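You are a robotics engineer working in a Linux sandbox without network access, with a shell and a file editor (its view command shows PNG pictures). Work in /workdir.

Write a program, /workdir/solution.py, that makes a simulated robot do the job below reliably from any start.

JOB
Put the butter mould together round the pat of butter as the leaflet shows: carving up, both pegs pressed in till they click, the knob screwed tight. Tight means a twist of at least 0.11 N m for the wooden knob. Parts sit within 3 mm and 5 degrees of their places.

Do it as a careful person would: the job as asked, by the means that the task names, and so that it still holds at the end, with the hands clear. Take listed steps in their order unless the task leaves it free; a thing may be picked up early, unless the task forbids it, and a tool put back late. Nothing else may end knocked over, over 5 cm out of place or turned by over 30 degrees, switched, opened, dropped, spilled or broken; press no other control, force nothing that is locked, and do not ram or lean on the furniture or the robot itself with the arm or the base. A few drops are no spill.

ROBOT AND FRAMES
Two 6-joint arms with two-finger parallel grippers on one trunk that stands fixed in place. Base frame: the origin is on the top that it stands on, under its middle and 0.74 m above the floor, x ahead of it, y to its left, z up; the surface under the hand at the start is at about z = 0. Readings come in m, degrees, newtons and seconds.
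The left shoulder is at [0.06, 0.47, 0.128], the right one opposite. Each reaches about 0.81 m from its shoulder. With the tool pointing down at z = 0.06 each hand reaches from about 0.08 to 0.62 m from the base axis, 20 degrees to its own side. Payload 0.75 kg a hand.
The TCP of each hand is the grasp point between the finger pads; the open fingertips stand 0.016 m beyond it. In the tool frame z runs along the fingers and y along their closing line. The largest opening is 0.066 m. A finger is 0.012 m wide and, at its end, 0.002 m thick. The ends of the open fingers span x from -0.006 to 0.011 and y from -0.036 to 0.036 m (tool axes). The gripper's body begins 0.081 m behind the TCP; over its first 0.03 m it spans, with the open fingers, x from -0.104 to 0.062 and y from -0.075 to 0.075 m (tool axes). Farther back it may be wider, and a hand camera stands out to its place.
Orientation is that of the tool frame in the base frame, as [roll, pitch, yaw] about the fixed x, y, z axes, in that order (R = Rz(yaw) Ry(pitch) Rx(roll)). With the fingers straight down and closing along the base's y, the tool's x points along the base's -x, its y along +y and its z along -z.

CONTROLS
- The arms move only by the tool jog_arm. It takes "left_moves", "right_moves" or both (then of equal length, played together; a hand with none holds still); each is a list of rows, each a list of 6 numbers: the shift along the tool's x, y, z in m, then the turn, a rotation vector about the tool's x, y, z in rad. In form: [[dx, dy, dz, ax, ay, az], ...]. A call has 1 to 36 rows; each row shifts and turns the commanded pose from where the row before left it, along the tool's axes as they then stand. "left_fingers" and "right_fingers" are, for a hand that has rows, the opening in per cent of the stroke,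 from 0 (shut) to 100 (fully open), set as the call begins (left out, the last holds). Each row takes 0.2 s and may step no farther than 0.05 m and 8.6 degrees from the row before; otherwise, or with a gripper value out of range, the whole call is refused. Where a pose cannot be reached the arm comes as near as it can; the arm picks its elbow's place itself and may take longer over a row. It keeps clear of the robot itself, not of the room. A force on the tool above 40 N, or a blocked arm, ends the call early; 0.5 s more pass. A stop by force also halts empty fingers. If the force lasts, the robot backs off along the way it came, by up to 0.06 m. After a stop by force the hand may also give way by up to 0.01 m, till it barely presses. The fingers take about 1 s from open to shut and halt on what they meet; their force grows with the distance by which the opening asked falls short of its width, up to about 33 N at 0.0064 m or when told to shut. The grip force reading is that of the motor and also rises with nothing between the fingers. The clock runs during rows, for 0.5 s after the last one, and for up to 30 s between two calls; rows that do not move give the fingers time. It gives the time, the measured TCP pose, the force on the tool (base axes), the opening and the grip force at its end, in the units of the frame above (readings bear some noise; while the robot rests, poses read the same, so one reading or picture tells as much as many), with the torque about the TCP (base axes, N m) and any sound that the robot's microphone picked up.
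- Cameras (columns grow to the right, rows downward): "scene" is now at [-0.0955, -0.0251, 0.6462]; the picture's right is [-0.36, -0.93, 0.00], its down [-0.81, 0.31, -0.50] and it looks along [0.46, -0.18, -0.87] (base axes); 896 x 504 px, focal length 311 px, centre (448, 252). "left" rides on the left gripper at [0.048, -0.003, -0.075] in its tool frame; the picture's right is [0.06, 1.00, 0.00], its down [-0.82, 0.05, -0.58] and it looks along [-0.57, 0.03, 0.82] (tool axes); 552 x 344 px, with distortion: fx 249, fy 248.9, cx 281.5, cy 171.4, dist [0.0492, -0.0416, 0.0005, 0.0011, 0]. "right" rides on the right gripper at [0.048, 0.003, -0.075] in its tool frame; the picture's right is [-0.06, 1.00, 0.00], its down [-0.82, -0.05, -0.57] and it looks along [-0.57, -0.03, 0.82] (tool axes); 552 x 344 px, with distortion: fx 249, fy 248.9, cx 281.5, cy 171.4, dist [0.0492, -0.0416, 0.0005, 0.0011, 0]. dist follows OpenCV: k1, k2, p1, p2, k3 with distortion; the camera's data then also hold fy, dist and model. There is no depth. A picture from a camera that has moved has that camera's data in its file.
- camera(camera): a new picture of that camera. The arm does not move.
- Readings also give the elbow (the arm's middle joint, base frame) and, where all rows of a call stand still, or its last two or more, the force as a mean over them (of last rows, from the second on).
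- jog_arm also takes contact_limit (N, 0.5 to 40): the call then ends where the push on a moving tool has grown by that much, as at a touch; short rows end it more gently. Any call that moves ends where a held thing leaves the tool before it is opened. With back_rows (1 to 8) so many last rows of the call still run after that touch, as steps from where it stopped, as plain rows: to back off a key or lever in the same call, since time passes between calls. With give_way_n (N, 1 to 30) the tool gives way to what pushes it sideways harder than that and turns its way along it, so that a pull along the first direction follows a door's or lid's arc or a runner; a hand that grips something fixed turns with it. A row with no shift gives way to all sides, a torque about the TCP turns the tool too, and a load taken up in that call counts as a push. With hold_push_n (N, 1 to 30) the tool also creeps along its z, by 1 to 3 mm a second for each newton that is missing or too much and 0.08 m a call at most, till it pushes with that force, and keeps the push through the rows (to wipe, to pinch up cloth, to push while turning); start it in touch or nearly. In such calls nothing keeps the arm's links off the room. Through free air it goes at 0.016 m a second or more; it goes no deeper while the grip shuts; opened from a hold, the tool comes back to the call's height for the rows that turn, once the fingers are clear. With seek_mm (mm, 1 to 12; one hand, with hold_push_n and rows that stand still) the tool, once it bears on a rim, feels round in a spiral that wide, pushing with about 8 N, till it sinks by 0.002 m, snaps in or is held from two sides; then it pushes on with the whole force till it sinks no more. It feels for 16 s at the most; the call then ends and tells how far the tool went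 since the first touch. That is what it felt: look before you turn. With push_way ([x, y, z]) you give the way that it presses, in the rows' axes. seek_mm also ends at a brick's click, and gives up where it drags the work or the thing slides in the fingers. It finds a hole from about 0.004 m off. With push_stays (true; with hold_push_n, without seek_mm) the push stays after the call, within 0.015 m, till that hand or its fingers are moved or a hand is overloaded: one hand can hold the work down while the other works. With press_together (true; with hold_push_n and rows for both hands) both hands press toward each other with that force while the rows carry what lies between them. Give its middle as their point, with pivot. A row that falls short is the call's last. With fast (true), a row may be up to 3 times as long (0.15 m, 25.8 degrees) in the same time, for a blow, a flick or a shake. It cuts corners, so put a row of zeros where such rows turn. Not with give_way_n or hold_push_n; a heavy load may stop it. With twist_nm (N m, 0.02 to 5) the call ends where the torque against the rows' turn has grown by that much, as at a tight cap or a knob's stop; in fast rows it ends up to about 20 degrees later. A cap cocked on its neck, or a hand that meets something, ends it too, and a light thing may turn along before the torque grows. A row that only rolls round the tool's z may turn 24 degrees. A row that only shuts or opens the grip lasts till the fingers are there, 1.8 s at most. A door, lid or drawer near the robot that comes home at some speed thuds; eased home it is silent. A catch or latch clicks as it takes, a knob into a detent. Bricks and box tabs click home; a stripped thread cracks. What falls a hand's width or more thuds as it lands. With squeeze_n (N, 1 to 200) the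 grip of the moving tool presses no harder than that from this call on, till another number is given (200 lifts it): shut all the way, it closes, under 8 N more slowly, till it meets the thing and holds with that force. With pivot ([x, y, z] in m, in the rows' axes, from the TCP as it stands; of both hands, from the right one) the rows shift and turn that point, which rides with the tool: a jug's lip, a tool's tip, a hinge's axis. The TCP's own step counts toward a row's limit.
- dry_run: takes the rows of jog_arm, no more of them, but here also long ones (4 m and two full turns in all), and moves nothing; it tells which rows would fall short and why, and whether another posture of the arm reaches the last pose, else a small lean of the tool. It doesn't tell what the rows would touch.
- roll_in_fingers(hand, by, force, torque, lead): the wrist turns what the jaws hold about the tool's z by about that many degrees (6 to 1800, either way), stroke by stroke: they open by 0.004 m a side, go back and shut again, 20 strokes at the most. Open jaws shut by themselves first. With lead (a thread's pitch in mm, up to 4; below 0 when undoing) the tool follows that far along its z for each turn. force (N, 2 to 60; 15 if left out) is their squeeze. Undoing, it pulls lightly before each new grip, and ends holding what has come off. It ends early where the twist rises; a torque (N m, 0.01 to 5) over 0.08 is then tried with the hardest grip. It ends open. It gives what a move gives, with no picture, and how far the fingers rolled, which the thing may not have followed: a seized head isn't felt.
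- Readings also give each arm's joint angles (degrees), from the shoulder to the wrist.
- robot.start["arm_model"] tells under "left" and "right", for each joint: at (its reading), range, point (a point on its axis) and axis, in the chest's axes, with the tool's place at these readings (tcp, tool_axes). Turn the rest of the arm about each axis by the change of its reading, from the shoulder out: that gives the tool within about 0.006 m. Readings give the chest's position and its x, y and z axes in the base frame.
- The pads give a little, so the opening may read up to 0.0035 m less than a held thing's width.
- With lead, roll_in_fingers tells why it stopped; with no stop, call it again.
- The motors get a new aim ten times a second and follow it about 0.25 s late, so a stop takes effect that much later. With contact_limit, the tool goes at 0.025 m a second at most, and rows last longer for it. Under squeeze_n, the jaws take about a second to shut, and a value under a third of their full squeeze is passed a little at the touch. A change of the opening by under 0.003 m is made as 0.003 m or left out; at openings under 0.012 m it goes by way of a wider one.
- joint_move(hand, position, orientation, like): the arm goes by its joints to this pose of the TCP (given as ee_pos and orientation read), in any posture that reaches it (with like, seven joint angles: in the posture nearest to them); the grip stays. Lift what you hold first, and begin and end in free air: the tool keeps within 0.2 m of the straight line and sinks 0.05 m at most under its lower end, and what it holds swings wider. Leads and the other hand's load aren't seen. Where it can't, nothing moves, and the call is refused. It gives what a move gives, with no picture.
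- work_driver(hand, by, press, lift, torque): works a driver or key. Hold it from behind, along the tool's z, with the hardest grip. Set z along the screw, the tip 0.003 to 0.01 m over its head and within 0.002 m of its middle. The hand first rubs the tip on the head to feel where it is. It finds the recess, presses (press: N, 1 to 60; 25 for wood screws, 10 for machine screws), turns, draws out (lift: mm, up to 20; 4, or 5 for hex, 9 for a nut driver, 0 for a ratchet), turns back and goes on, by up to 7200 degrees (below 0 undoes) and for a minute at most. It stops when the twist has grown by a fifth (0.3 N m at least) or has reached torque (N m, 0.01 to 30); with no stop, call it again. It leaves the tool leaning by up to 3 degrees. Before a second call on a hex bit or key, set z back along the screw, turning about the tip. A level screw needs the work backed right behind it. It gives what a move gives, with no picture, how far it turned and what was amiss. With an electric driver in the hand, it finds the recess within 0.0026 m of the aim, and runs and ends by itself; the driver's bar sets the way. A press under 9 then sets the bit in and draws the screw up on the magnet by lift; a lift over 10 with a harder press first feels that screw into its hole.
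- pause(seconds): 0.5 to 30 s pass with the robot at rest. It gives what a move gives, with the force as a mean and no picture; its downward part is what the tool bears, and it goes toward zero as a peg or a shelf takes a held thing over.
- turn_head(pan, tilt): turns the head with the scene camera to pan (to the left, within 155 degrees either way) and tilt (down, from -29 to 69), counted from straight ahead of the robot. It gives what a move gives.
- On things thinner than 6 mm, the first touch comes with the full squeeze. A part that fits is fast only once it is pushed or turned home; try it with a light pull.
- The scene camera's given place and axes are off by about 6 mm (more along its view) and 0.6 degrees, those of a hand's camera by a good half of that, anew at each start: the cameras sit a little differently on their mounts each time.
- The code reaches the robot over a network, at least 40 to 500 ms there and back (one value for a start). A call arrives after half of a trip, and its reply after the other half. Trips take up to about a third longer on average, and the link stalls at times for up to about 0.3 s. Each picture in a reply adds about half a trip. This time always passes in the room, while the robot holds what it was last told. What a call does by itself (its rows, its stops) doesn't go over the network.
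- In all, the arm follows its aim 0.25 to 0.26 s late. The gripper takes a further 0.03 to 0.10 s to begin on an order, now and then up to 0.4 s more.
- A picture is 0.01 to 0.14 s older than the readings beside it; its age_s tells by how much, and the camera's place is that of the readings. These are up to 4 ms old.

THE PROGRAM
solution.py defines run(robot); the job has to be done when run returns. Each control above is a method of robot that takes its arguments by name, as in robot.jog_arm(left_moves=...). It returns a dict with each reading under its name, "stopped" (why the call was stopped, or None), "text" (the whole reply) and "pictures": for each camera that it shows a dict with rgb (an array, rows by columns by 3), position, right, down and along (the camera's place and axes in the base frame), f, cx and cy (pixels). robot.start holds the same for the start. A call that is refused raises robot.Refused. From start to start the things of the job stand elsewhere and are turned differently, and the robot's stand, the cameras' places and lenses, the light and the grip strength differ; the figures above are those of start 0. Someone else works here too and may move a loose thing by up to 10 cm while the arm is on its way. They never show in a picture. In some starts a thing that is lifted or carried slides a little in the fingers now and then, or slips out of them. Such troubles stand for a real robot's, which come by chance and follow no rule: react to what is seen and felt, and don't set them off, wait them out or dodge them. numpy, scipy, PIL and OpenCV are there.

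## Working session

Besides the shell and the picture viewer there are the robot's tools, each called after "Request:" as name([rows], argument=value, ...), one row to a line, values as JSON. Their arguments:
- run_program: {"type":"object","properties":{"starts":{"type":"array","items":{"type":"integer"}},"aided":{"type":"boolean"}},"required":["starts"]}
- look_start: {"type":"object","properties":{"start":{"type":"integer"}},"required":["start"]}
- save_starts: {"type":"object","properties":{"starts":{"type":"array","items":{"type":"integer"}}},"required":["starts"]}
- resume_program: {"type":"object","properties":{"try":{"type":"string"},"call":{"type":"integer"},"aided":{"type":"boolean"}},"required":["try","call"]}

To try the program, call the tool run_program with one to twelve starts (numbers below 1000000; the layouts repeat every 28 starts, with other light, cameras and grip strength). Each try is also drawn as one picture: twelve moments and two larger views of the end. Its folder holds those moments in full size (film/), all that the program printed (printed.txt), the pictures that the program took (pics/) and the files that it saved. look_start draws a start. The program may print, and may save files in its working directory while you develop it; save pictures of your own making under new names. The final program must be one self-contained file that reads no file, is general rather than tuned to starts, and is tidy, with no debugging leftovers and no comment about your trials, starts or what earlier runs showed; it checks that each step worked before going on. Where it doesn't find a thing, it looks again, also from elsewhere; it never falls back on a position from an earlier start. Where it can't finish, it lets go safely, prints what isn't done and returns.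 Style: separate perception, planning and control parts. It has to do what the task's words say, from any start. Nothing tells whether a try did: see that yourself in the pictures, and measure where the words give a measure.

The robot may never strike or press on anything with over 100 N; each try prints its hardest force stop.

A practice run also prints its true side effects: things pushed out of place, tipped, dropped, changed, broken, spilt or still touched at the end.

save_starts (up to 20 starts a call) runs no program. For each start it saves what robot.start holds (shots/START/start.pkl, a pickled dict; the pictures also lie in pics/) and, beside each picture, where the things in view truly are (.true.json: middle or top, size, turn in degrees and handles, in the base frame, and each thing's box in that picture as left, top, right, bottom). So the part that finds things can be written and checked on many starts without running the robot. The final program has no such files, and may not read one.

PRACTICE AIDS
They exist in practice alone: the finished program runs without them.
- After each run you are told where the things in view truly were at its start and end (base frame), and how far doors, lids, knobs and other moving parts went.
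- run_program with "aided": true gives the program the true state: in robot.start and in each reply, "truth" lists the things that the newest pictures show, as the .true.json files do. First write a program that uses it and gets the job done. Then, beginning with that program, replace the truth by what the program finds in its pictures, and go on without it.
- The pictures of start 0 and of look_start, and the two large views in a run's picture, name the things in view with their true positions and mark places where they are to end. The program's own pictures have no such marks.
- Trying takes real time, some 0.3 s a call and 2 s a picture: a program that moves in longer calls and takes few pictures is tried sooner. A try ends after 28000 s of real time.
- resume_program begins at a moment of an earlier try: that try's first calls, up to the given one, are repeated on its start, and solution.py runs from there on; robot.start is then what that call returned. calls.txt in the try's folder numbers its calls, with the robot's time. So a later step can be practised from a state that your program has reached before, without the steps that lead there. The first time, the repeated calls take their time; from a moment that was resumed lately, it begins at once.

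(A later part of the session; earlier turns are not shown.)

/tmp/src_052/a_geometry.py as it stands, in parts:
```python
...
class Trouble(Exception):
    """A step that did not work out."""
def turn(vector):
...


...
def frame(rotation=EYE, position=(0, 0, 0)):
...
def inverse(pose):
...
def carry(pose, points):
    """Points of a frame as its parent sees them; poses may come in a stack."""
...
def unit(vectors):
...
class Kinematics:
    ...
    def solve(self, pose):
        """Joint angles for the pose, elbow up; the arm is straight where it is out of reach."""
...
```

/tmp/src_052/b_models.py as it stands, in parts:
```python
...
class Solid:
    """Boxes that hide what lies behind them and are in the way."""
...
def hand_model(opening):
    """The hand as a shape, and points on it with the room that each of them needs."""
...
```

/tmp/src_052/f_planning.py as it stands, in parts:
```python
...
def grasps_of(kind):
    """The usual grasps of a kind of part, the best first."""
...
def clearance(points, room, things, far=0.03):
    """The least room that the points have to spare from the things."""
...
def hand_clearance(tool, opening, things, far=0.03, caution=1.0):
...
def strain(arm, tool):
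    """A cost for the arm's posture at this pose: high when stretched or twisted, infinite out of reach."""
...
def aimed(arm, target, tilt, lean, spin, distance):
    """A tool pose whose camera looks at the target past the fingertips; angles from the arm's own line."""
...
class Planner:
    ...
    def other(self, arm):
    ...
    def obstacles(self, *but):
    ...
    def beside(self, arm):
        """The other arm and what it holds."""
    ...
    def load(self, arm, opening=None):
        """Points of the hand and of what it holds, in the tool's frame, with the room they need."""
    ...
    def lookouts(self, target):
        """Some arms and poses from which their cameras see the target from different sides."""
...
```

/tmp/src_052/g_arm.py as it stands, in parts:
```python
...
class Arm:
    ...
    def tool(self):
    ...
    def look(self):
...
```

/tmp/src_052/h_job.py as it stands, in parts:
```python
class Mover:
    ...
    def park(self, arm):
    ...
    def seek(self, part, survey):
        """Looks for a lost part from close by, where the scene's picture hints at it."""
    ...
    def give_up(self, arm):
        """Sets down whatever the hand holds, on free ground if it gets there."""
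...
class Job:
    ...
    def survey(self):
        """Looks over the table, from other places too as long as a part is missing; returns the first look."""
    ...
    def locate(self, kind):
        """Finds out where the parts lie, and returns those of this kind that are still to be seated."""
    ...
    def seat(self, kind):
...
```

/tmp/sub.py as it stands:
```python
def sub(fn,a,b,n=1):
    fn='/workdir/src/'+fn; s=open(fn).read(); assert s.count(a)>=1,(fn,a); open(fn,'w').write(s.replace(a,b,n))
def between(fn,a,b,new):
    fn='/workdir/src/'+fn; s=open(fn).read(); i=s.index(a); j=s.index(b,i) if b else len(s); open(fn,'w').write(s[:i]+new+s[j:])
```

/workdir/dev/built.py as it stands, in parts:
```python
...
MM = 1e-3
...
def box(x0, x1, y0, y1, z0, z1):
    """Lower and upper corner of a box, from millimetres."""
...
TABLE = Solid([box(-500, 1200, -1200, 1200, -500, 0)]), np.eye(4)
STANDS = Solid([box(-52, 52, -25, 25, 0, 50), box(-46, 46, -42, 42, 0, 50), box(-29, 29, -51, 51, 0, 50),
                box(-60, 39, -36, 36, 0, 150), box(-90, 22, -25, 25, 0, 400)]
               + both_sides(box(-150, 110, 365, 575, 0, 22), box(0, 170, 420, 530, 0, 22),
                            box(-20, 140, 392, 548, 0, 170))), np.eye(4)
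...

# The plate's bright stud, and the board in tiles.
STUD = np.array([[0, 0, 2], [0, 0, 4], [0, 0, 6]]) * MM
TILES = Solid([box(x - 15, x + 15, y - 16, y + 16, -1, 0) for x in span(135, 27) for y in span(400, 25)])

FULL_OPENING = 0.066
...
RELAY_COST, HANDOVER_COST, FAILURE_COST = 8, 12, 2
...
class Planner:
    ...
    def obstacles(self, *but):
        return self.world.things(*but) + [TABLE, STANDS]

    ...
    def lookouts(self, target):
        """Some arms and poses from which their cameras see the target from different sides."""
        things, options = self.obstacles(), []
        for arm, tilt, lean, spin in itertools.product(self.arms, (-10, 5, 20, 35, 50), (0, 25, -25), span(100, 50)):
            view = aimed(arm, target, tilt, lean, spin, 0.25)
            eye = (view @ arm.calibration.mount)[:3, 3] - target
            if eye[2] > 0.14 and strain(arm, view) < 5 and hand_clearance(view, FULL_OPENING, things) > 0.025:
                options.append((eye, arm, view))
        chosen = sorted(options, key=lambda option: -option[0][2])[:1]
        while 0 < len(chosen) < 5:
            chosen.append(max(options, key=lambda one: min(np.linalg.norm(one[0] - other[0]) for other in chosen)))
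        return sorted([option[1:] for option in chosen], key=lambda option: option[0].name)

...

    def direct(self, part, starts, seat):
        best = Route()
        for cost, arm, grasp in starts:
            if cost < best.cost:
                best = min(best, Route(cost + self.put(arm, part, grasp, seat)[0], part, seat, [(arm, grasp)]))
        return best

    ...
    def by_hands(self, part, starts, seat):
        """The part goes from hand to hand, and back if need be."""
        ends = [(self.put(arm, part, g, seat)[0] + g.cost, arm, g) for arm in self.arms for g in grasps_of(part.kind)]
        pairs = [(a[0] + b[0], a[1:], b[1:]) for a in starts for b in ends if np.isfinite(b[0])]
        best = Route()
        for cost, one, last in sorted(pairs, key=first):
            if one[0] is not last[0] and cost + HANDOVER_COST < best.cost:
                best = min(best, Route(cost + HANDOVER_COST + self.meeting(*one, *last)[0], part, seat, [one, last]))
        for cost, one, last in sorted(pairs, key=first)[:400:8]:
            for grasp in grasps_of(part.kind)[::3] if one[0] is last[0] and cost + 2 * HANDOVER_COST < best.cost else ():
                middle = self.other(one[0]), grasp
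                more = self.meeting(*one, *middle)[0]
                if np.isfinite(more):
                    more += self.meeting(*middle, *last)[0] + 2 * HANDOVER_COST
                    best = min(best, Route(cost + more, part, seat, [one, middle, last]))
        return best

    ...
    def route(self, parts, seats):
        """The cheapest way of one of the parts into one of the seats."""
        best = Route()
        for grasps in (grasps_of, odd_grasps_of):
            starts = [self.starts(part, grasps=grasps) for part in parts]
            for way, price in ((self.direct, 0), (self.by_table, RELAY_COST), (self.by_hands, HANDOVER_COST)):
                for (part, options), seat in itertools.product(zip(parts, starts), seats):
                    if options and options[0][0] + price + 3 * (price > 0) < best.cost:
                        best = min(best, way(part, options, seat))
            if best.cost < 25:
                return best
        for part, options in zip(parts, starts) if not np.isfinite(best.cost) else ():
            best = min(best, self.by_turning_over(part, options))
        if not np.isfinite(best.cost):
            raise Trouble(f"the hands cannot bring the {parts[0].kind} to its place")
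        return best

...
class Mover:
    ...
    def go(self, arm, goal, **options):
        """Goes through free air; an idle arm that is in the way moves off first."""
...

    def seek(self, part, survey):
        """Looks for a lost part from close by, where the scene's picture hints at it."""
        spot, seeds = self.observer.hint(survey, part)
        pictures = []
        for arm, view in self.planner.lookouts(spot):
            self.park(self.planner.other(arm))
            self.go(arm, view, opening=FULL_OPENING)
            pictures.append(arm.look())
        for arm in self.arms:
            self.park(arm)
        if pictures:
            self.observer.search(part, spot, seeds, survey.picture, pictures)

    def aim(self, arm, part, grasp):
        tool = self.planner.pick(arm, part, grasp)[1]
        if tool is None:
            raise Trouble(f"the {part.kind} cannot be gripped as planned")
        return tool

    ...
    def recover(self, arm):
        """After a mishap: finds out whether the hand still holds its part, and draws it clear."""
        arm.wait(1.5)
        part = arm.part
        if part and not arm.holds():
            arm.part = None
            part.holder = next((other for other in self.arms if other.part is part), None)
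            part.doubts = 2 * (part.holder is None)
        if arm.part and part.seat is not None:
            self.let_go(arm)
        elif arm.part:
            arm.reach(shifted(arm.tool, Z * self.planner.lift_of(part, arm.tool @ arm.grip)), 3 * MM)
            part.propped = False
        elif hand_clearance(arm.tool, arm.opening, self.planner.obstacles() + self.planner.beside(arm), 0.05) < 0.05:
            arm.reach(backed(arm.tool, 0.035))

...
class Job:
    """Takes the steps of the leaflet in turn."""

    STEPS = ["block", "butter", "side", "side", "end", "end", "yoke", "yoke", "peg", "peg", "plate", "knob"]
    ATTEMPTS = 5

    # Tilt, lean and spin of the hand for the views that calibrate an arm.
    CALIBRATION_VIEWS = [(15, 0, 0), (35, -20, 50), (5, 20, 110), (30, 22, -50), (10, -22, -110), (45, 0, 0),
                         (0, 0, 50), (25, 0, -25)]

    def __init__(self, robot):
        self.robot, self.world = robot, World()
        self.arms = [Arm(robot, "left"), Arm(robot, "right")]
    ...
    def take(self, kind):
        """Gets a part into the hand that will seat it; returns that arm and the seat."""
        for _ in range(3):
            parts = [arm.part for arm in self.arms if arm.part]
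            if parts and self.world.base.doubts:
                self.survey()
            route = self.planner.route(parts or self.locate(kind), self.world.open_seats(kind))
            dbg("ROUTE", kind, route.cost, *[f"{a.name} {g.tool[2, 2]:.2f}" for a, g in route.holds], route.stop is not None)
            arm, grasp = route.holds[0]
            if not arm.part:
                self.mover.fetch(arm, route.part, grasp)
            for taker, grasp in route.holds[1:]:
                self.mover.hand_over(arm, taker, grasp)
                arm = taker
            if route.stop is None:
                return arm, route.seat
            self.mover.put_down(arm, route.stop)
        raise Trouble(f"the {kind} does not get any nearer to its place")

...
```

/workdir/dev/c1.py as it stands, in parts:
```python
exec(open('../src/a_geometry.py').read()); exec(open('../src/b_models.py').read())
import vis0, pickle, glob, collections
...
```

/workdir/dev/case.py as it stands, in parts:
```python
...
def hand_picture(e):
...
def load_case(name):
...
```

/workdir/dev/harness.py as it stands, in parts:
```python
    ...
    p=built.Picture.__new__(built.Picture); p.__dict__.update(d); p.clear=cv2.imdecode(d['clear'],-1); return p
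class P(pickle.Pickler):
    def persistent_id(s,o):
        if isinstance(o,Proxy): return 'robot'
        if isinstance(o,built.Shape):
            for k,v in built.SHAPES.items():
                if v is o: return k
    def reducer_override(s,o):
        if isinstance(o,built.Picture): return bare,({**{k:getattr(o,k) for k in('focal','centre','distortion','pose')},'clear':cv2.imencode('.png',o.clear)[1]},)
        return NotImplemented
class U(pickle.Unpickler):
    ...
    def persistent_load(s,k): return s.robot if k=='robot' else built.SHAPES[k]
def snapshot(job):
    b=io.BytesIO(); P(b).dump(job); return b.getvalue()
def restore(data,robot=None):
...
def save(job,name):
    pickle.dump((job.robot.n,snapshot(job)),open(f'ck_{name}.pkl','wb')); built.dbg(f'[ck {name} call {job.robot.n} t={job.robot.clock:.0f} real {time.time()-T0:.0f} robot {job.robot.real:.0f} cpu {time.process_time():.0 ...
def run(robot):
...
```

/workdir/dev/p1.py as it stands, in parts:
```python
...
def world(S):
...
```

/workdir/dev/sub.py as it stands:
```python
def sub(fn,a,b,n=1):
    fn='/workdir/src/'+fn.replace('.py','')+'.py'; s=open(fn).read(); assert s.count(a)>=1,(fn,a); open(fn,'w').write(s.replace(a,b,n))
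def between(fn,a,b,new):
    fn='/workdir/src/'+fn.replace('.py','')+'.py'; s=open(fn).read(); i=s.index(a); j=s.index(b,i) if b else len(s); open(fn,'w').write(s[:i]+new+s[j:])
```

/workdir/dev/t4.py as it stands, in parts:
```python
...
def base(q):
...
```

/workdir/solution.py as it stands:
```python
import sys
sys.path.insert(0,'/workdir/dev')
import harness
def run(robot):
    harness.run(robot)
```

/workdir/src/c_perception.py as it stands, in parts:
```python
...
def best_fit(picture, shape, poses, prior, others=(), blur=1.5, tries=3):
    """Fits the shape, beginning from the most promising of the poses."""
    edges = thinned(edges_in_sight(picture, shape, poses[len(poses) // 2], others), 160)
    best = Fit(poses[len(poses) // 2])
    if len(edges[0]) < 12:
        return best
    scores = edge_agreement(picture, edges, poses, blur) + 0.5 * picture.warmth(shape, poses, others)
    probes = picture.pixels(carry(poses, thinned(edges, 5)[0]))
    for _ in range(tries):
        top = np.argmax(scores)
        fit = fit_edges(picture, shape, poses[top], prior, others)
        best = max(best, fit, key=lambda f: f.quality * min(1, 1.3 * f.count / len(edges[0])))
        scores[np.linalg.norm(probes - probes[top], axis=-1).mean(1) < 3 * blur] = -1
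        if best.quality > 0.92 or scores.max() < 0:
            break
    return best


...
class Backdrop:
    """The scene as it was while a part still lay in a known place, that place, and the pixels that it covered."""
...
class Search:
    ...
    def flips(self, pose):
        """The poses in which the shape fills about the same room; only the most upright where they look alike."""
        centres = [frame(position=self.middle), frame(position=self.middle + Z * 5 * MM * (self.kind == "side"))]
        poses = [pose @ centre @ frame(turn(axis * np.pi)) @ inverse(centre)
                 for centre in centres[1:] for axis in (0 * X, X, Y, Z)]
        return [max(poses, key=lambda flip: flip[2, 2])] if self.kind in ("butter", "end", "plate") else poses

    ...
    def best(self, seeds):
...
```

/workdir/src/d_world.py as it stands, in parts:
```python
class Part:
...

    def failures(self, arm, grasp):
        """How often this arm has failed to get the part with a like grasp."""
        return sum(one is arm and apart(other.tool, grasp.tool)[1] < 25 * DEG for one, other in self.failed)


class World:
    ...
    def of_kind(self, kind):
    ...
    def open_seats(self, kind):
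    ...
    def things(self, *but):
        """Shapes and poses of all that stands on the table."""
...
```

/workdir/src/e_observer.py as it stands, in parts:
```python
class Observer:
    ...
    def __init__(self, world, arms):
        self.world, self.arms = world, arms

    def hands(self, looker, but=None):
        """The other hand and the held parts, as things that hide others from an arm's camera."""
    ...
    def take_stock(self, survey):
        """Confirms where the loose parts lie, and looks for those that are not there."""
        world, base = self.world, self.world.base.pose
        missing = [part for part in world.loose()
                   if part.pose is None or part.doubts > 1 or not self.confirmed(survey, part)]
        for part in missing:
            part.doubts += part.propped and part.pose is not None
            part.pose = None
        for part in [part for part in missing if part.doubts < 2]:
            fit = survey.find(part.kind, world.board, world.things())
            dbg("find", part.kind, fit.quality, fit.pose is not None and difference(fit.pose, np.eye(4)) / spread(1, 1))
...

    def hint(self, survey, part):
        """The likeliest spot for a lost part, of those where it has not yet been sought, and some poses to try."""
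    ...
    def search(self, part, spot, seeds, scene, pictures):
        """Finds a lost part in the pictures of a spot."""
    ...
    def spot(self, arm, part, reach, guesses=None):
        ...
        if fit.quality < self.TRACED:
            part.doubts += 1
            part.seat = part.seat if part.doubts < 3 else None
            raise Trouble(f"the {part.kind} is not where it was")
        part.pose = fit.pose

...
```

```bash
cd /workdir; awk '$1>=260' runs/052_start110/dbg.txt | grep -vE "anchored|fuse|confirm|settle" | cut -c1-150 | head -150
```

```text
260 search [0.56 0.56 0.55 0.55 0.54 0.54 0.54 0.54]
260 search [0.61 0.6  0.59 0.58 0.47 0.47 0.46 0.46]
260 search [0.6  0.6  0.6  0.59 0.48 0.39 0.39 0.38]
260 polished 0.81/435 0.90/385 0.87/364 0.85/333 0.82/444 [-0.34 -0.1   0.64 -0.49  0.03 -0.29]
260 FOUND side 0.85 [ 293.06 -138.91   34.55] [-0.04  1.   -0.04]
260 ROUTE side 0.93 right -1.00 False
263 spot side 0.88 198 [ 3.49  0.83  0.72 -0.02 -0.3  -0.09]
266 spot side 0.9 164 [-0.57  0.61 -0.92  0.14 -0.02  0.01]
268 spot side 0.83 157 [-0.3   0.48 -0.8   0.39 -0.02  0.01]
272 shut 11.2 miss [-0.39  0.1  -0.36  0.17  0.27  0.16]
274 held 0.8 129 [ 1.99 -0.25 -3.18  0.44  0.93 -0.17]
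276 watch 36 1.56
281 fits 0.42/35 0.71/128 0.74/289 0.85/544
281 base [ 1.19  0.36  1.87 -0.15 -0.19 -0.11]
281 grip [-0.27 -0.07  0.97 -0.6  -0.57 -0.04]
281 stands [ -1.81 -20.72  22.74  17.22  -2.35   1.37]
284 fits 0.42/31 0.79/128 0.77/276 0.84/555
284 base [-0.1  -0.08 -0.   -0.02  0.01 -0.06]
284 grip [-0.09 -0.01  0.05 -0.01  0.02  0.05]
284 stands [ -0.65 -20.48  12.71  17.78  -3.12   1.04]
291 fits 0.42/31 0.82/125 0.72/268 0.85/532
291 base [-0.39 -0.21 -0.49 -0.03  0.04  0.03]
291 grip [-0.51  0.05 -0.06  0.37  2.68 -0.  ]
291 stands [ -5.04 -19.83   8.2   15.22  -4.89   0.47]
291 sunk 2.62 of 5.0
294 fits 0.89/34 0.79/120 0.75/257 0.76/303
294 base [ 0.26  0.08 -1.45  0.26 -0.35  0.16]
294 grip [-1.12 -0.26 -0.12 -1.56  5.67  0.28]
294 stands [-5.95  1.25  7.8  -1.36 -5.16 -0.17]
294 sunk -0.9 of 9.5
298 fits 0.58/30 0.73/118 0.71/266 0.86/529
298 base [ 0.84 -0.65  1.73 -0.35  0.14 -0.16]
298 grip [ 0.63  0.22 -0.81  0.69  0.37 -0.22]
298 stands [ -0.09 -19.69  10.38  18.54  -3.11   0.91]
305 fits 0.55/30 0.73/116 0.72/267 0.86/513
305 base [ 0.1   0.3  -0.72  0.09  0.14 -0.06]
305 grip [-0.26  0.04 -0.22  0.68  2.8  -0.2 ]
305 stands [ -5.25 -19.53   7.48  15.65  -5.5    0.87]
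305 sunk 3.5 of 5.4
308 fits 0.87/16 0.75/102 0.73/257 0.75/310
308 base [-0.84  0.8  -0.9   0.31 -0.11  0.11]
308 grip [-1.53 -0.34  0.83 -1.73  5.22  0.48]
308 stands [-5.09  1.67  7.35 -1.59 -5.1  -0.22]
308 sunk -0.44 of 9.5
312 fits 0.85/14 0.81/99 0.69/271 0.84/528
312 base [-1.56  0.57 -0.25 -0.39  0.55  0.  ]
312 grip [-0.88  0.41  0.94  0.84  0.03 -0.16]
312 stands [ -1.3  -21.    11.58  19.16  -3.43   1.07]
318 fits 0.94/14 0.81/115 0.72/268 0.84/508
318 base [ 1.19 -0.84  0.52  0.03 -0.43 -0.04]
318 grip [ 0.14 -0.11 -1.18  0.67  2.33 -0.64]
318 stands [ -4.83 -19.76   8.24  15.49  -4.36   0.96]
318 sunk 2.33 of 5.4
322 fits 0.73/30 0.79/116 0.69/270 0.85/505
322 base [ 0.45 -0.21  0.44 -0.19  0.    0.13]
322 grip [ 0.11  0.02  0.03  0.2  -0.05 -0.01]
322 stands [ -0.1  -19.83  12.11  18.11  -2.88   0.59]
329 fits 0.99/14 0.84/102 0.70/267 0.85/482
329 base [-0.2   0.34 -0.49  0.1   0.18 -0.13]
329 grip [-0.31  0.02 -0.33  0.28  3.01  0.2 ]
329 stands [ -4.83 -19.37   7.2   15.12  -5.68   0.1 ]
329 sunk 3.94 of 6.0
332 fits 0.88/16 0.86/102 0.75/256 0.76/314
332 base [ 0.24  0.05  1.05  0.16 -0.62 -0.21]
332 grip [-1.14 -0.12 -0.54 -1.28  6.13  0.86]
332 stands [-4.21  0.95  6.73 -1.5  -5.33 -0.37]
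332 sunk 0.04 of 9.5
336 fits 0.93/20 0.78/103 0.71/269 0.86/475
336 base [ 0.07 -0.16 -0.85 -0.27  0.31  0.2 ]
336 grip [-0.15 -0.01  0.39  0.23 -0.02 -0.42]
336 stands [ -0.44 -19.13  12.86  18.1   -2.96   0.92]
343 fits 0.23/18 0.84/101 0.73/267 0.83/468
343 base [-0.41  1.   -0.06  0.27  0.11 -0.03]
343 grip [-0.57  0.07  0.55  0.95  2.2  -0.5 ]
343 stands [ -4.79 -20.01   7.4   15.85  -4.83   0.54]
343 sunk 3.23 of 4.5
346 fits 0.75/19 0.76/103 0.63/330 0.78/375
346 base [-0.2  -0.47 -0.28 -0.29 -0.1  -0.24]
346 grip [-0.61 -0.22  0.15 -0.95  5.73  1.08]
346 stands [-4.87  1.28  6.54 -1.05 -4.97 -0.4 ]
346 sunk 0.5 of 9.5
350 fits 0.98/12 0.80/100 0.73/265 0.85/454
350 base [ 1.25 -0.24  0.47  0.14  0.1   0.22]
350 grip [ 0.21  0.11 -0.77  0.08  0.28 -0.3 ]
350 stands [  0.18 -18.16  11.93  17.16  -3.3    0.66]
357 fits 0.86/12 0.66/96 0.71/266 0.83/453
357 base [-2.45  1.45 -2.16 -0.07  0.56  0.2 ]
357 grip [-1.21  0.04  2.53 -0.15  1.82 -0.72]
357 stands [ -4.93 -19.33   6.78  15.92  -5.08   1.34]
357 sunk 3.99 of 6.0
360 fits 0.75/22 0.60/57 0.75/256 0.75/379
360 base [ 0.32  0.18  3.07  0.58 -0.27 -0.26]
360 grip [-1.39 -0.09 -1.81 -0.65  5.36  1.01]
360 stands [-4.41  1.88  5.95 -1.6  -4.88 -0.13]
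360 sunk 1.09 of 9.5
361 MISHAP the side finds no way in
365 ROUTE side 20.31 right -0.72 left -0.94 False
368 held 0.34 58 [ 0.21  0.23  1.28  1.12  0.91 -1.04]
372 spot side 0.83 127 [ 1.38 -1.27 -2.23  0.04  0.3  -0.11]
374 spot side 0.84 146 [-0.05  0.    0.06  0.11 -0.87  0.24]
376 shut 11.2 miss [-0.54  0.79  1.01  0.06  0.05 -0.15]
382 held 0.74 135 [-1.21 -0.48  1.58  0.67 -0.83  0.38]
385 watch 33 1.7
389 fits 0.58/53 0.80/130 0.67/269 0.62/385
389 base [ 2.87 -4.99 -0.71 -0.86 -0.08  0.15]
389 grip [ 2.5  -0.15 -3.85 -1.13  2.1  -0.44]
389 stands [ -3.51 -18.62  26.17  17.63   1.56  -1.76]
392 fits 0.62/35 0.81/129 0.59/247 0.59/386
392 base [-0.95  2.29 -0.39  0.58  0.13  0.21]
392 grip [-0.04 -0.04  0.45  0.84 -0.47  0.22]
392 stands [ -1.5  -21.39  13.34  18.59  -2.83   0.83]
401 fits 0.78/47 0.78/129 0.57/212 0.57/360
401 base [-0.49 -0.54 -0.05 -0.65  0.07  0.53]
401 grip [-0.24 -0.44 -1.03  0.75  1.82 -0.61]
401 stands [ -2.83 -18.34   7.69  15.46  -4.32   1.3 ]
401 sunk 2.88 of 5.0
404 fits 0.89/34 0.74/125 0.61/204 0.65/299
404 base [ 0.61  0.68  0.1   0.56 -0.21 -0.51]
404 grip [ 0.55  0.14 -2.39  0.49  3.39  0.34]
404 stands [-1.2  -0.57  9.23 -0.24 -3.72  0.07]
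404 sunk -1.35 of 9.5
408 fits 0.62/18 0.78/122 0.59/245 0.57/382
408 base [-0.01 -0.24 -0.34 -0.01 -0.07  0.02]
408 grip [-0.25  0.22  0.03 -0.78  0.18  0.23]
408 stands [ -1.43 -18.    13.32  17.48  -2.74   0.43]
415 fits 0.78/43 0.82/122 0.56/211 0.58/351
415 base [-0.58  0.19 -0.16 -0.23  0.13  0.64]
415 grip [-0.18 -0.24 -1.74  0.05  3.1  -0.41]
415 stands [ -3.22 -17.24   7.12  14.55  -5.52   0.71]
415 sunk 4.15 of 5.4
418 fits 0.97/31 0.78/116 0.64/205 0.65/259
418 base [ 0.48 -0.29  0.17  0.37 -0.04 -0.57]
418 grip [ 0.38 -0.17 -4.02  0.43  5.39 -0.14]
418 stands [-3.05 -0.2   8.02 -0.25 -5.49  0.57]
418 sunk -1.24 of 9.5
422 fits 0.65/34 0.75/117 0.64/220 0.56/388
422 base [ 0.6   0.15  0.23 -0.13 -0.43  0.02]
422 grip [-0.4   0.11 -0.34  0.02  0.63  0.12]
422 stands [ -3.06 -20.35  12.    18.28  -2.67   0.58]
429 fits 0.57/67 0.90/117 0.61/189 0.61/345
429 base [-0.19 -0.3  -0.4  -0.09  0.51 -0.15]
429 grip [ 0.81 -0.57 -1.95  0.32  2.21 -0.68]
429 stands [ -3.01 -18.17   7.47  15.01  -5.29   1.65]
429 sunk 3.64 of 5.4
432 fits 0.93/37 0.81/113 0.72/178 0.63/276
432 base [-0.12 -0.02  0.01  0.16 -0.05  0.13]
432 grip [-0.71  0.35 -3.35 -0.    5.17  0.36]
432 stands [-2.44 -0.07  8.19 -0.56 -5.43  0.01]
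432 sunk -1.39 of 9.5
436 fits 0.89/23 0.80/107 0.65/223 0.58/383
```

```bash
cat /tmp/o1.txt /tmp/o2.txt
```

```text
052_100_0115_butter 0.90 [379.78 135.77  54.05] [-0.  0.  1.] moved [  -5.51    1.25    2.12    0.28    0.28 -179.64] 19s
052_100_0285_side 0.87 [ 414.21 -279.89   87.83] [ 0. -0.  1.] moved [ 0.6  -0.14 -0.17 -0.1   0.21  0.57] 32s
052_100_0524_end 0.87 [ 287.08 -203.77   73.65] [0.01 0.   1.  ] moved [ 0.56  0.42 -0.35 -0.73 -0.24  0.78] 16s
052_100_0662_yoke 0.81 [ 217.03 -161.14   20.07] [ 0.93 -0.03  0.36] moved [ 27.28 -24.68 -20.32  24.    70.08  33.04] 24s
052_101_0072_block 0.78 [111.08 192.54  10.54] [0. 0. 1.] moved [ -0.51   4.05  -1.39   0.24   0.28 179.69] 26s
052_101_0155_butter 0.81 [381.7  234.86  53.11] [0.01 0.01 1.  ] moved [ -2.29   1.17   0.97  -1.12   0.6  179.44] 17s
052_101_0252_side 0.73 [ 467.13 -138.01   28.6 ] [ 0.13 -0.99 -0.01] moved [ 52.76  66.11 -59.4   -6.58  90.4   -2.72] 35s
052_101_0338_side 0.74 [ 459.94 -145.59   29.8 ] [ 0.14 -0.99 -0.02] moved [ -6.74 -11.21  -0.51  -0.88   0.46   2.02] 34s
052_101_0487_end 0.86 [ 289.75 -130.85   40.07] [-0.91 -0.    0.41] moved [  1.3   -4.2  -33.93  65.89  -1.85  -0.15] 20s
052_101_0655_yoke 0.74 [ 243.58 -330.49   46.13] [0.01 0.   1.  ] moved [ 7.17 21.16  5.76 -7.07  2.44 -5.63] 22s
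052_101_0880_plate 0.90 [481.62 230.36  25.59] [-0. -0.  1.] moved [  -2.61   -0.28    1.57    0.19    0.76 -179.34] 17s
052_102_0075_block 0.69 [145.11 215.98  17.8 ] [0.1  0.12 0.99] moved [ -5.87  -0.74  -2.62 -28.73  -2.29 173.56] 25s
052_102_0171_butter 0.86 [275.54 205.09  53.45] [-0.03 -0.    1.  ] moved [ -4.57  -6.94   1.25  -3.4    0.04 177.14] 17s
052_102_0251_side 0.43 [ 374.9  -177.54   88.51] [0.29 0.02 0.96] moved [ -3.99  61.76   0.51 -16.59  -0.95  -2.06] 32s
052_102_0420_end 0.80 [ 249.13 -169.48   63.41] [-0.8 -0.   0.6] moved [ -1.44  45.44 -10.59  -1.23  80.57 160.87] 17s
052_103_0072_block 0.74 [120.87  69.21  10.78] [-0.  0.  1.] moved [-0.1  -2.09 -1.09 -0.1  -0.22  0.03] 25s
052_103_0196_side 0.88 [ 371.67 -296.74   88.15] [0. 0. 1.] moved [-0.04 -0.06  0.15 -0.14 -0.11 -0.88] 31s
052_104_0076_block 0.77 [248.04 268.16  22.39] [-0.  0.  1.] moved [ -0.42   0.55  -1.55  -0.05  -0.05 179.66] 26s
052_104_0164_butter 0.82 [365.08 131.05  54.3 ] [-0. -0.  1.] moved [ -5.44   6.39   2.3   -0.14   0.59 179.46] 14s
052_104_0331_side 0.74 [ 462.03 -314.16   87.53] [-0. -0.  1.] moved [ 0.79  0.91 -0.47  0.03  0.09 -0.32] 26s
052_104_0476_end 0.82 [ 281.1  -234.74   80.15] [-0.   -0.25  0.97] moved [ 9.28 -0.04  6.15  0.51 14.52  0.58] 14s
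052_105_0078_block 0.80 [100.98   5.59  11.32] [ 0. -0.  1.] moved [-0.31  1.86 -0.56  0.29 -0.29 -0.14] 25s
052_105_0160_butter 0.91 [302.99 163.59  54.38] [-0.  0.  1.] moved [  -2.22  -11.02    2.66    1.01   -0.06 -178.98] 20s
052_105_0238_side 0.82 [ 373.4  -242.48   95.56] [-0.14  0.    0.99] moved [ 0.75  5.58  7.56  8.17 -0.05  0.72] 32s
052_105_0367_end 0.87 [ 245.51 -220.35   74.1 ] [0. 0. 1.] moved [ 0.62  0.55  0.1  -0.02 -0.03 -0.04] 18s
052_105_0450_end 0.89 [ 243.88 -165.32   31.64] [-1.   -0.01 -0.01] moved [ -1.22  54.28 -41.99 -77.87   0.61  -0.87] 19s
052_105_0604_yoke 0.71 [ 136.17 -374.79    6.92] [ 0.78 -0.04 -0.62] moved [ -38.08   12.66  -27.21   40.4  -122.     10.56] 23s
052_107_0172_butter 0.89 [377.41 147.12  54.62] [ 0. -0.  1.] moved [-2.54  0.85  2.65  0.21  0.09 -0.26] 18s
052_107_0278_side 0.88 [ 490.56 -287.85   87.54] [0. 0. 1.] moved [ 0.1   0.67 -0.46 -0.06 -0.02 -0.11] 32s
052_107_0590_yoke 0.83 [ 241.11 -339.3    40.47] [0.01 0.12 0.99] moved [  15.5    25.84    0.04   20.57    6.33 -173.04] 21s
052_108_0074_block 0.77 [227.14 305.61  22.21] [ 0. -0.  1.] moved [  18.44  -36.56    0.38   21.05    0.45 -175.2 ] 25s
052_108_0317_side 0.57 [ 475.06 -147.63   88.42] [ 0. -0.  1.] moved [-0.23  0.23  0.42 -0.08  0.03 -0.23] 31s
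052_109_0200_side 0.36 [ 372.43 -203.27   29.51] [-0.29  0.02 -0.96] moved [ -1.    41.57 -58.49 163.18  -3.17   0.91] 31s
052_110_0076_block 0.88 [212.57 273.29  23.17] [-0. -0.  1.] moved [  19.56  -61.5    -0.81   -0.4    -0.15 -174.52] 24s
052_110_0160_butter 0.87 [292.15 141.44  52.08] [-0.01 -0.    1.  ] moved [-3.31  4.09  0.09 -0.01  0.35 -0.1 ] 19s
052_110_0241_side 0.84 [ 292.04 -139.91   34.85] [-0.04  1.   -0.03] moved [-71.32  54.88 -53.15  17.82 -90.53  14.68] 33s
052_111_0118_butter 0.84 [383.71 172.85  53.35] [ 0. -0.  1.] moved [  2.26 -17.37   1.13  -0.12   0.81 179.87] 19s
052_111_0347_end 0.82 [ 293.44 -171.76   73.88] [-0.  0.  1.] moved [-0.46  0.19 -0.12  0.02 -0.12  0.46] 17s
052_111_0555_peg 0.80 [465.04 -39.8  108.11] [ 0. -0.  1.] moved [  0.61  -0.18  -0.39   0.13  -0.21 160.53] 16s
```

```bash
cd /workdir; python dev/r2.py 109_0200 | grep -v fuse
```

```text
    hint side [ 385. -135.   40.]
    align 0.83 565 [ 0.24  0.67 -0.42  0.09  0.11 -0.16]
    align 0.79 434 [ 3.59 -0.34 -0.4  -0.11  0.29 -0.24]
    align 0.74 397 [ 0.95  0.57 -0.02 -0.12  0.04 -0.28]
    align 0.76 496 [ 1.46 -1.74 -0.26  0.28  0.29 -0.1 ]
    align 0.79 441 [ 0.54 -0.5  -0.73 -0.01  0.45 -0.09]
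    search [0.26 0.25 0.25 0.24 0.24 0.23 0.23 0.23]
    search [0.24 0.23 0.22 0.22 0.22 0.21 0.21 0.21]
    search [0.24 0.23 0.22 0.17 0.17 0.16 0.16 0.14]
    polished 0.71/130 0.62/230 0.55/336 0.06/421 0.19/236 [ 372.43 -203.27   29.51] [-0.29  0.02 -0.96]
    polished 0.74/174 0.69/187 0.37/498 0.06/275 0.23/248 [ 371.64 -186.8    87.  ] [-0.31 -0.01  0.95]
    polished 0.73/180 0.72/256 0.48/321 0.05/403 0.19/205 [ 371.9  -185.17   89.3 ] [0.29 0.01 0.96]
    polished 0.71/132 0.63/200 0.26/504 0.06/298 0.20/296 [ 371.83 -204.97   26.7 ] [ 0.25 -0.02 -0.97]
    polished 0.83/138 0.63/243 0.20/360 0.06/426 0.24/242 [ 371.74 -205.45   27.24] [-0.24  0.01 -0.97]
    polished 0.76/183 0.60/201 0.22/473 0.06/271 0.25/255 [ 371.44 -189.12   85.61] [-0.26 -0.02  0.97]
    polished 0.74/180 0.70/246 0.34/312 0.05/387 0.20/206 [ 371.85 -185.68   87.71] [0.28 0.01 0.96]
    polished 0.71/133 0.62/206 0.33/495 0.07/309 0.24/298 [ 371.78 -204.86   26.  ] [ 0.25 -0.02 -0.97]
    polished 0.75/141 0.59/180 0.22/403 0.05/393 0.24/222 [ 371.35 -211.97   26.08] [-0.25  0.02 -0.97]
    polished 0.81/178 0.56/204 0.18/456 0.05/257 0.19/327 [ 371.01 -195.59   84.45] [-0.23 -0.02  0.97]
    polished 0.78/192 0.59/234 0.14/321 0.04/374 0.25/204 [ 371.25 -195.37   86.73] [0.24 0.01 0.97]
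    polished 0.62/134 0.59/183 0.20/454 0.07/291 0.17/376 [ 371.5  -209.07   31.89] [ 0.17 -0.01 -0.99]
    merits [0.36 0.37 0.38 0.3  0.3  0.31 0.35 0.33 0.27 0.29 0.3  0.25] [0.24 0.14 0.16 0.16 0.23 0.13 0.14 0.17 0.22 0.13 0.12 0.17]
052_109_0200_side 0.36 [ 372.43 -203.27   29.51] [-0.29  0.02 -0.96] moved [ -1.    41.57 -58.49 163.18  -3.17   0.91] 26s
```

View /tmp/a.png

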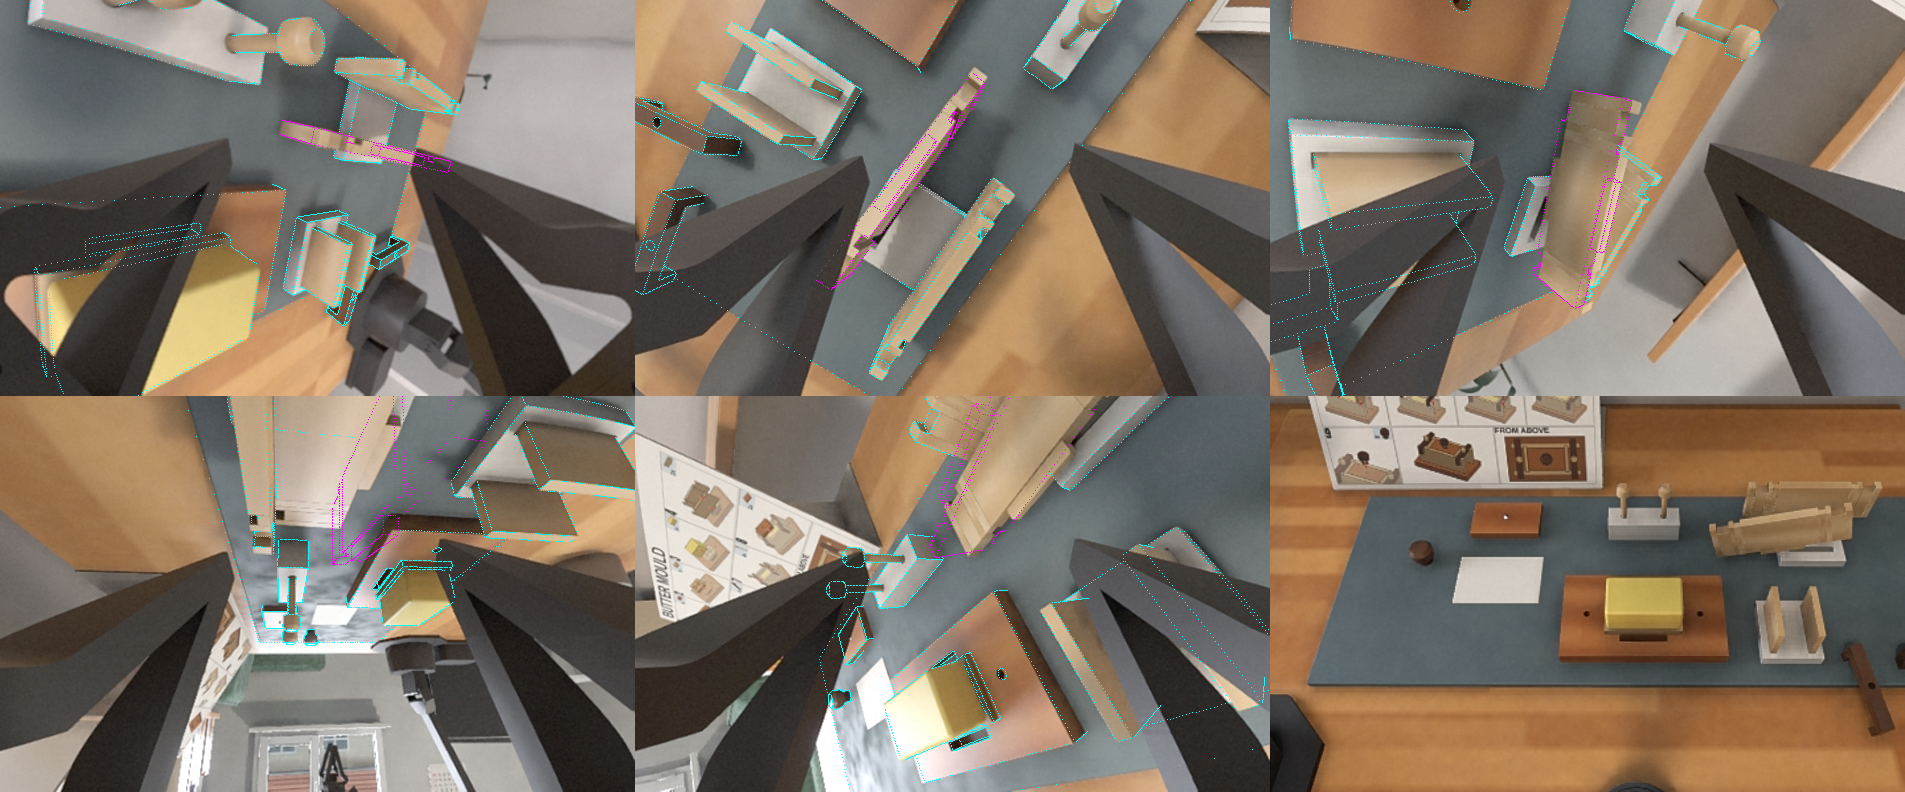

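```bash
cd /workdir; cat > /tmp/t.py <<'EOF'
exec(open('/workdir/dev/case.py').read().split("if __name__")[0])
for n in ('109_0200','102_0251'):
    c=load_case(n); pose=pickle.load(open(_g.glob(f'/tmp/pose_*{n}*')[0],'rb'))
    for e in c['hands']:
        p,job=hand_picture(e); a=job.arms[e[2]['camera']=='right']
        print(n,e[0],a.name,a.tool[:3,3]*1000,'lowest',carry(a.tool,hand_model(.066)[1])[:,2].min()*1000,'clear',1000*hand_clearance(a.tool,.066,[(SHAPES['side'],pose)],.2,0))
EOF
python /tmp/t.py; python dev/r2.py 102_0251 | grep -E "polished|052" | head -5
```

```text
109_0200 203 left [362.61 -12.13 147.27] lowest 109.80382414709031 clear 107.9341473241213
109_0200 208 right [ 403.44 -158.58  209.19] lowest 193.11567632269475 clear 92.89729106196584
109_0200 211 right [ 258.11 -106.36  155.29] lowest 118.48290783743956 clear 124.31841499820617
109_0200 214 right [ 407.65 -251.07  159.98] lowest 140.32647419370485 clear 28.637786545965213
109_0200 217 right [ 274.87 -195.71  156.74] lowest 121.57502991173044 clear 87.60290082878714
102_0251 254 left [366.84  -8.47 148.73] lowest 111.28116024826761 clear 104.8726691997394
102_0251 259 right [ 407.87 -154.13  206.35] lowest 190.37212977395657 clear 99.67988494466759
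102_0251 262 right [ 264.22 -100.52  152.01] lowest 115.15339986475126 clear 120.3540710391689
102_0251 265 right [ 413.81 -243.62  157.94] lowest 138.34651318129767 clear 27.19816332251902
102_0251 268 right [ 283.56 -188.36  157.1 ] lowest 121.89107557451143 clear 82.65576270712575
    polished 0.67/133 0.69/292 0.54/328 0.06/416 0.16/232 [ 375.74 -194.66   29.64] [-0.28  0.02 -0.96]
    polished 0.75/189 0.65/232 0.35/487 0.07/293 0.18/260 [ 374.71 -178.15   87.94] [-0.27 -0.02  0.96]
    polished 0.82/366 0.68/282 0.44/321 0.06/427 0.19/199 [ 374.9  -177.54   88.51] [0.29 0.02 0.96]
    polished 0.69/126 0.61/264 0.21/501 0.06/278 0.18/303 [ 375.16 -197.25   26.6 ] [ 0.25 -0.02 -0.97]
    polished 0.78/139 0.51/287 0.23/356 0.06/403 0.19/228 [ 374.99 -202.53   27.96] [-0.27  0.02 -0.96]
```

```bash
cd /workdir; awk '$1>=450' runs/052_start110/dbg.txt | cut -c1-150 | head -40; cat > /tmp/t.py <<'EOF'
exec(open('/workdir/dev/load.py').read()); import harness,built
n,snap=pickle.load(open('/workdir/runs/052_start110/ck_last.pkl','rb')); job=harness.restore(snap)
for a in job.arms:
    print(a.name,a.tool[:3,3]*1000,a.tool[:3,2],a.part and a.part.kind,a.opening, a.kinematics.solve(a.tool)/DEG)
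    pts,room=job.planner.load(a); print(built.clearance(carry(a.tool,pts),room,job.planner.obstacles()),built.clearance(carry(a.tool,pts),room,job.planner.beside(a)))
EOF
python /tmp/t.py
```

```text
452 fits 0.72/31 0.74/99 0.65/222 0.59/379
452 fuse [0.98 0.99 0.99 0.99] [ 1.27  2.25 -0.45 -0.09 -0.5  -0.18]
452 base [ 0.92 -0.99  0.84 -0.07 -0.    0.09]
452 grip [ 0.16  0.23 -0.85 -2.    1.04  1.12]
452 stands [ -7.17 -15.86  10.44  15.67  -4.04  -0.83]
453 settle [ 8.63 -9.83  2.7   0.83  0.1   1.15]
453 MISHAP something is in the way of the left arm
457 ROUTE side 0.65 left -0.98 False
457 MISHAP the left arm has no free path
460 ROUTE side 0.65 left -0.98 False
460 MISHAP the left arm has no free path
Traceback (most recent call last):
  File "/workdir/dev/harness.py", line 57, in run
    try: exp.main(job)
         ~~~~~~~~^^^^^
  File "/workdir/dev/exp.py", line 32, in main
    job.persist(job.seat,job.STEPS[job.done]); job.done+=1; save(job,f's{job.done}')
    ~~~~~~~~~~~^^^^^^^^^^^^^^^^^^^^^^^^^^^^^^
  File "/workdir/dev/built.py", line 2521, in persist
    raise Trouble("too many mishaps")
built.Trouble: too many mishaps
460 [ck last call 460 t=980 real 1524 robot 437 cpu 293]
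left [190.95  -6.14 153.95] [-0.03  0.35 -0.93] side 0.0112 [-75.9   52.3   22.96   3.87 125.28 124.73]
-0.0009590352671720974 0.03
right [ 339.34 -133.01  149.6 ] [-0.43  0.55 -0.72] None 0.0656 [  31.9    17.72   92.32   44.77   79.82 -108.46]
0.03 0.03
```

```bash
cd /workdir; cat > /tmp/e.py <<'EOF'
exec(open('/workdir/dev/sub.py').read())
sub('c_perception','''        centres = [frame(position=self.middle), frame(position=self.middle + Z * 5 * MM * (self.kind == "side"))]
        poses = [pose @ centre @ frame(turn(axis * np.pi)) @ inverse(centre)
                 for centre in centres[1:] for axis in (0 * X, X, Y, Z)]
''','''        centre = frame(position=self.middle + Z * 5 * MM * (self.kind == "side"))
        poses = [pose @ centre @ frame(turn(axis * np.pi)) @ inverse(centre) for axis in (0 * X, X, Y, Z)]
''')
sub('b_models','''# The plate's bright stud, and the board in tiles.
STUD = np.array([[0, 0, 2], [0, 0, 4], [0, 0, 6]]) * MM
TILES''','''# The room that a lost part may take up round the spot where it is sought, and the work board in tiles.
SOMEWHERE = Solid([box(-110, 110, -110, 110, -40, 75)])
TILES''')
sub('f_planning','''        self.world, self.arms = world, arms
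''','''        self.world, self.arms = world, arms
        self.unseen = []
''')
sub('f_planning','return self.world.things(*but) + [TABLE, STANDS]','return self.world.things(*but) + [TABLE, STANDS] + self.unseen')
sub('f_planning','''            view = aimed(arm, target, tilt, lean, spin, 0.25)
            eye = (view @ arm.calibration.mount)[:3, 3] - target
            if eye[2] > 0.14 and strain(arm, view) < 5 and hand_clearance(view, FULL_OPENING, things) > 0.025:
                options.append((eye, arm, view))
''','''            for distance in (0.25, 0.29):
                view = aimed(arm, target, tilt, lean, spin, distance)
                eye = (view @ arm.calibration.mount)[:3, 3] - target
                if eye[2] > 0.14 and strain(arm, view) < 5 and hand_clearance(view, FULL_OPENING, things) > 0.02:
                    options.append((eye, arm, view))
                    break
''')
sub('f_planning','''        chosen = sorted(options, key=lambda option: -option[0][2])[:1]''','''        chosen = sorted(options, key=lambda option: -unit(option[0])[2])[:1]''')
sub('f_planning','''    def direct(self, part, starts, seat):''','''    def blocked(self, part, seat):
        """Whether another loose part is in the way of this one at the seat."""
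        others = [(other.shape, other.pose) for other in self.world.of_kind(part.kind)
                  if other is not part and other.seat is None and other.pose is not None]
        points = carry(self.world.base.pose @ seat, part.shape.skin)
        return clearance(np.r_[points, points + Z * 0.03], np.zeros(2 * len(points)), others) < 6 * MM

    def direct(self, part, starts, seat):''')
sub('f_planning','''                    if options and options[0][0] + price + 3 * (price > 0) < best.cost:
''','''                    if options and options[0][0] + price + 3 * (price > 0) < best.cost and not self.blocked(part, seat):
''')
sub('f_planning','''            for grasp in grasps_of(part.kind)[::3] if one[0] is last[0] and cost + 2 * HANDOVER_COST < best.cost else ():
''','''            worth_it = one[0] is last[0] and cost + 2 * HANDOVER_COST < best.cost
            for grasp in grasps_of(part.kind)[::3] if worth_it else ():
''')
sub('f_planning','''        if not np.isfinite(best.cost):
            raise Trouble(f"the hands cannot bring the {parts[0].kind} to its place")
        return best''','''        return best''')
sub('f_planning','"""The cheapest way of one of the parts into one of the seats."""','"""The cheapest way of one of the parts into one of the seats; its cost is infinite if there is none."""')
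sub('d_world','''    def failures(self''','''    def lose(self, last):
        """Notes that the part has to be sought, and where it was last."""
        self.doubts, self.last = 2, last

    def failures(self''')
sub('e_observer','''        for part in missing:
            part.doubts += part.propped and part.pose is not None
            part.pose = None
''','''        for part in missing:
            if part.propped and part.doubts == 1 and part.pose is not None:
                part.lose(part.pose)
            part.pose = None
''')
sub('e_observer','''            part.doubts += 1
            part.seat = part.seat if part.doubts < 3 else None
''','''            part.doubts, part.last = part.doubts + 1, part.pose
            part.seat = part.seat if part.doubts < 3 else None
''')
between('h_job','    def seek(self','    def aim(','''    def seek(self, part, survey):
        """Looks for a lost part from close by, where the scene's picture hints at it."""
        spot, seeds = self.observer.hint(survey, part)
        pictures, self.planner.unseen = [], [(SOMEWHERE, frame(position=spot))]
        try:
            for arm, view in self.planner.lookouts(spot):
                self.park(self.planner.other(arm))
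                self.go(arm, view, opening=FULL_OPENING)
                pictures.append(arm.look())
            for arm in self.arms:
                self.park(arm)
        finally:
            self.planner.unseen = []
        if pictures:
            self.observer.search(part, spot, seeds, survey.picture, pictures)

''')
sub('h_job','''            part.doubts = 2 * (part.holder is None)
''','''            if part.holder is None:
                part.lose(arm.tool @ arm.grip)
''')
sub('h_job','''            route = self.planner.route(parts or self.locate(kind), self.world.open_seats(kind))
''','''            parts = parts or self.locate(kind)
            route = self.planner.route(parts, self.world.open_seats(kind))
            if route.part is None:
                for part in parts:
                    if part.holder is not None:
                        self.mover.give_up(part.holder)
                    part.lose(part.pose)
                raise Trouble(f"the hands cannot bring the {kind} to its place")
''')
sub('h_job','ATTEMPTS = 5','ATTEMPTS = 8')
s=open('/workdir/dev/harness.py').read()
s=s.replace("        return NotImplemented","        if isinstance(o,built.Backdrop): return (bare_backdrop,(cv2.imencode('.png',(o.light**.5*250).round().astype(np.uint8))[1],np.packbits(o.covered),o.pose)) if s.full else (nothing,())\n        return NotImplemented")
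s=s.replace("class P(pickle.Pickler):","def nothing(): return None\ndef bare_backdrop(png,bits,pose):\n    b=built.Backdrop.__new__(built.Backdrop); b.light=(cv2.imdecode(png,-1).astype(np.float32)/250)**2; b.pose=pose; b.covered=np.unpackbits(bits).reshape(b.light.shape[:2]); return b\nclass P(pickle.Pickler):\n    full=False")
s=s.replace("def snapshot(job):\n    b=io.BytesIO(); P(b).dump(job)","def snapshot(job,full=False):\n    b=io.BytesIO(); p=P(b); p.full=full; p.dump(job)")
s=s.replace("pickle.dump((job.robot.n,snapshot(job)),","pickle.dump((job.robot.n,snapshot(job,True)),")
open('/workdir/dev/harness.py','w').write(s)
EOF
python /tmp/e.py; python dev/build.py; python dev/lint.py; grep -n "doubts" src/*.py | cut -c1-170
```

```text
undefined set()
unused set()
long [] 2556
src/d_world.py:9:        self.doubts, self.failed, self.sought = 0, [], []
src/d_world.py:13:        self.doubts, self.last = 2, last
src/d_world.py:40:                if part.seat is None and part.holder is None and (part.doubts or not part.propped)]
src/e_observer.py:43:                   if part.pose is None or part.doubts > 1 or not self.confirmed(survey, part)]
src/e_observer.py:45:            if part.propped and part.doubts == 1 and part.pose is not None:
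src/e_observer.py:48:        for part in [part for part in missing if part.doubts < 2]:
src/e_observer.py:74:            part.pose, part.propped, part.doubts, part.sought = fit.pose, True, 0, []
src/e_observer.py:106:            part.doubts, part.last = part.doubts + 1, part.pose
src/e_observer.py:107:            part.seat = part.seat if part.doubts < 3 else None
src/e_observer.py:124:        wide = 3 if self.world.base.doubts else 1
src/e_observer.py:136:        self.world.base.doubts = int(max(mould.quality for mould, _ in fits) < self.GLIMPSED)
src/e_observer.py:137:        if self.world.base.doubts:
src/h_job.py:68:            part.doubts += part.holder is None
src/h_job.py:71:        part.holder, part.doubts = arm, 0
src/h_job.py:397:            if all(part.pose is not None or part.doubts > 1 for part in self.world.parts):
src/h_job.py:443:            if parts and self.world.base.doubts:
```

```bash
cd /workdir; python dev/build.py final; grep -c dbg solution.py; python -c "import ast;ast.parse(open('solution.py').read())"
```

```text
0
```

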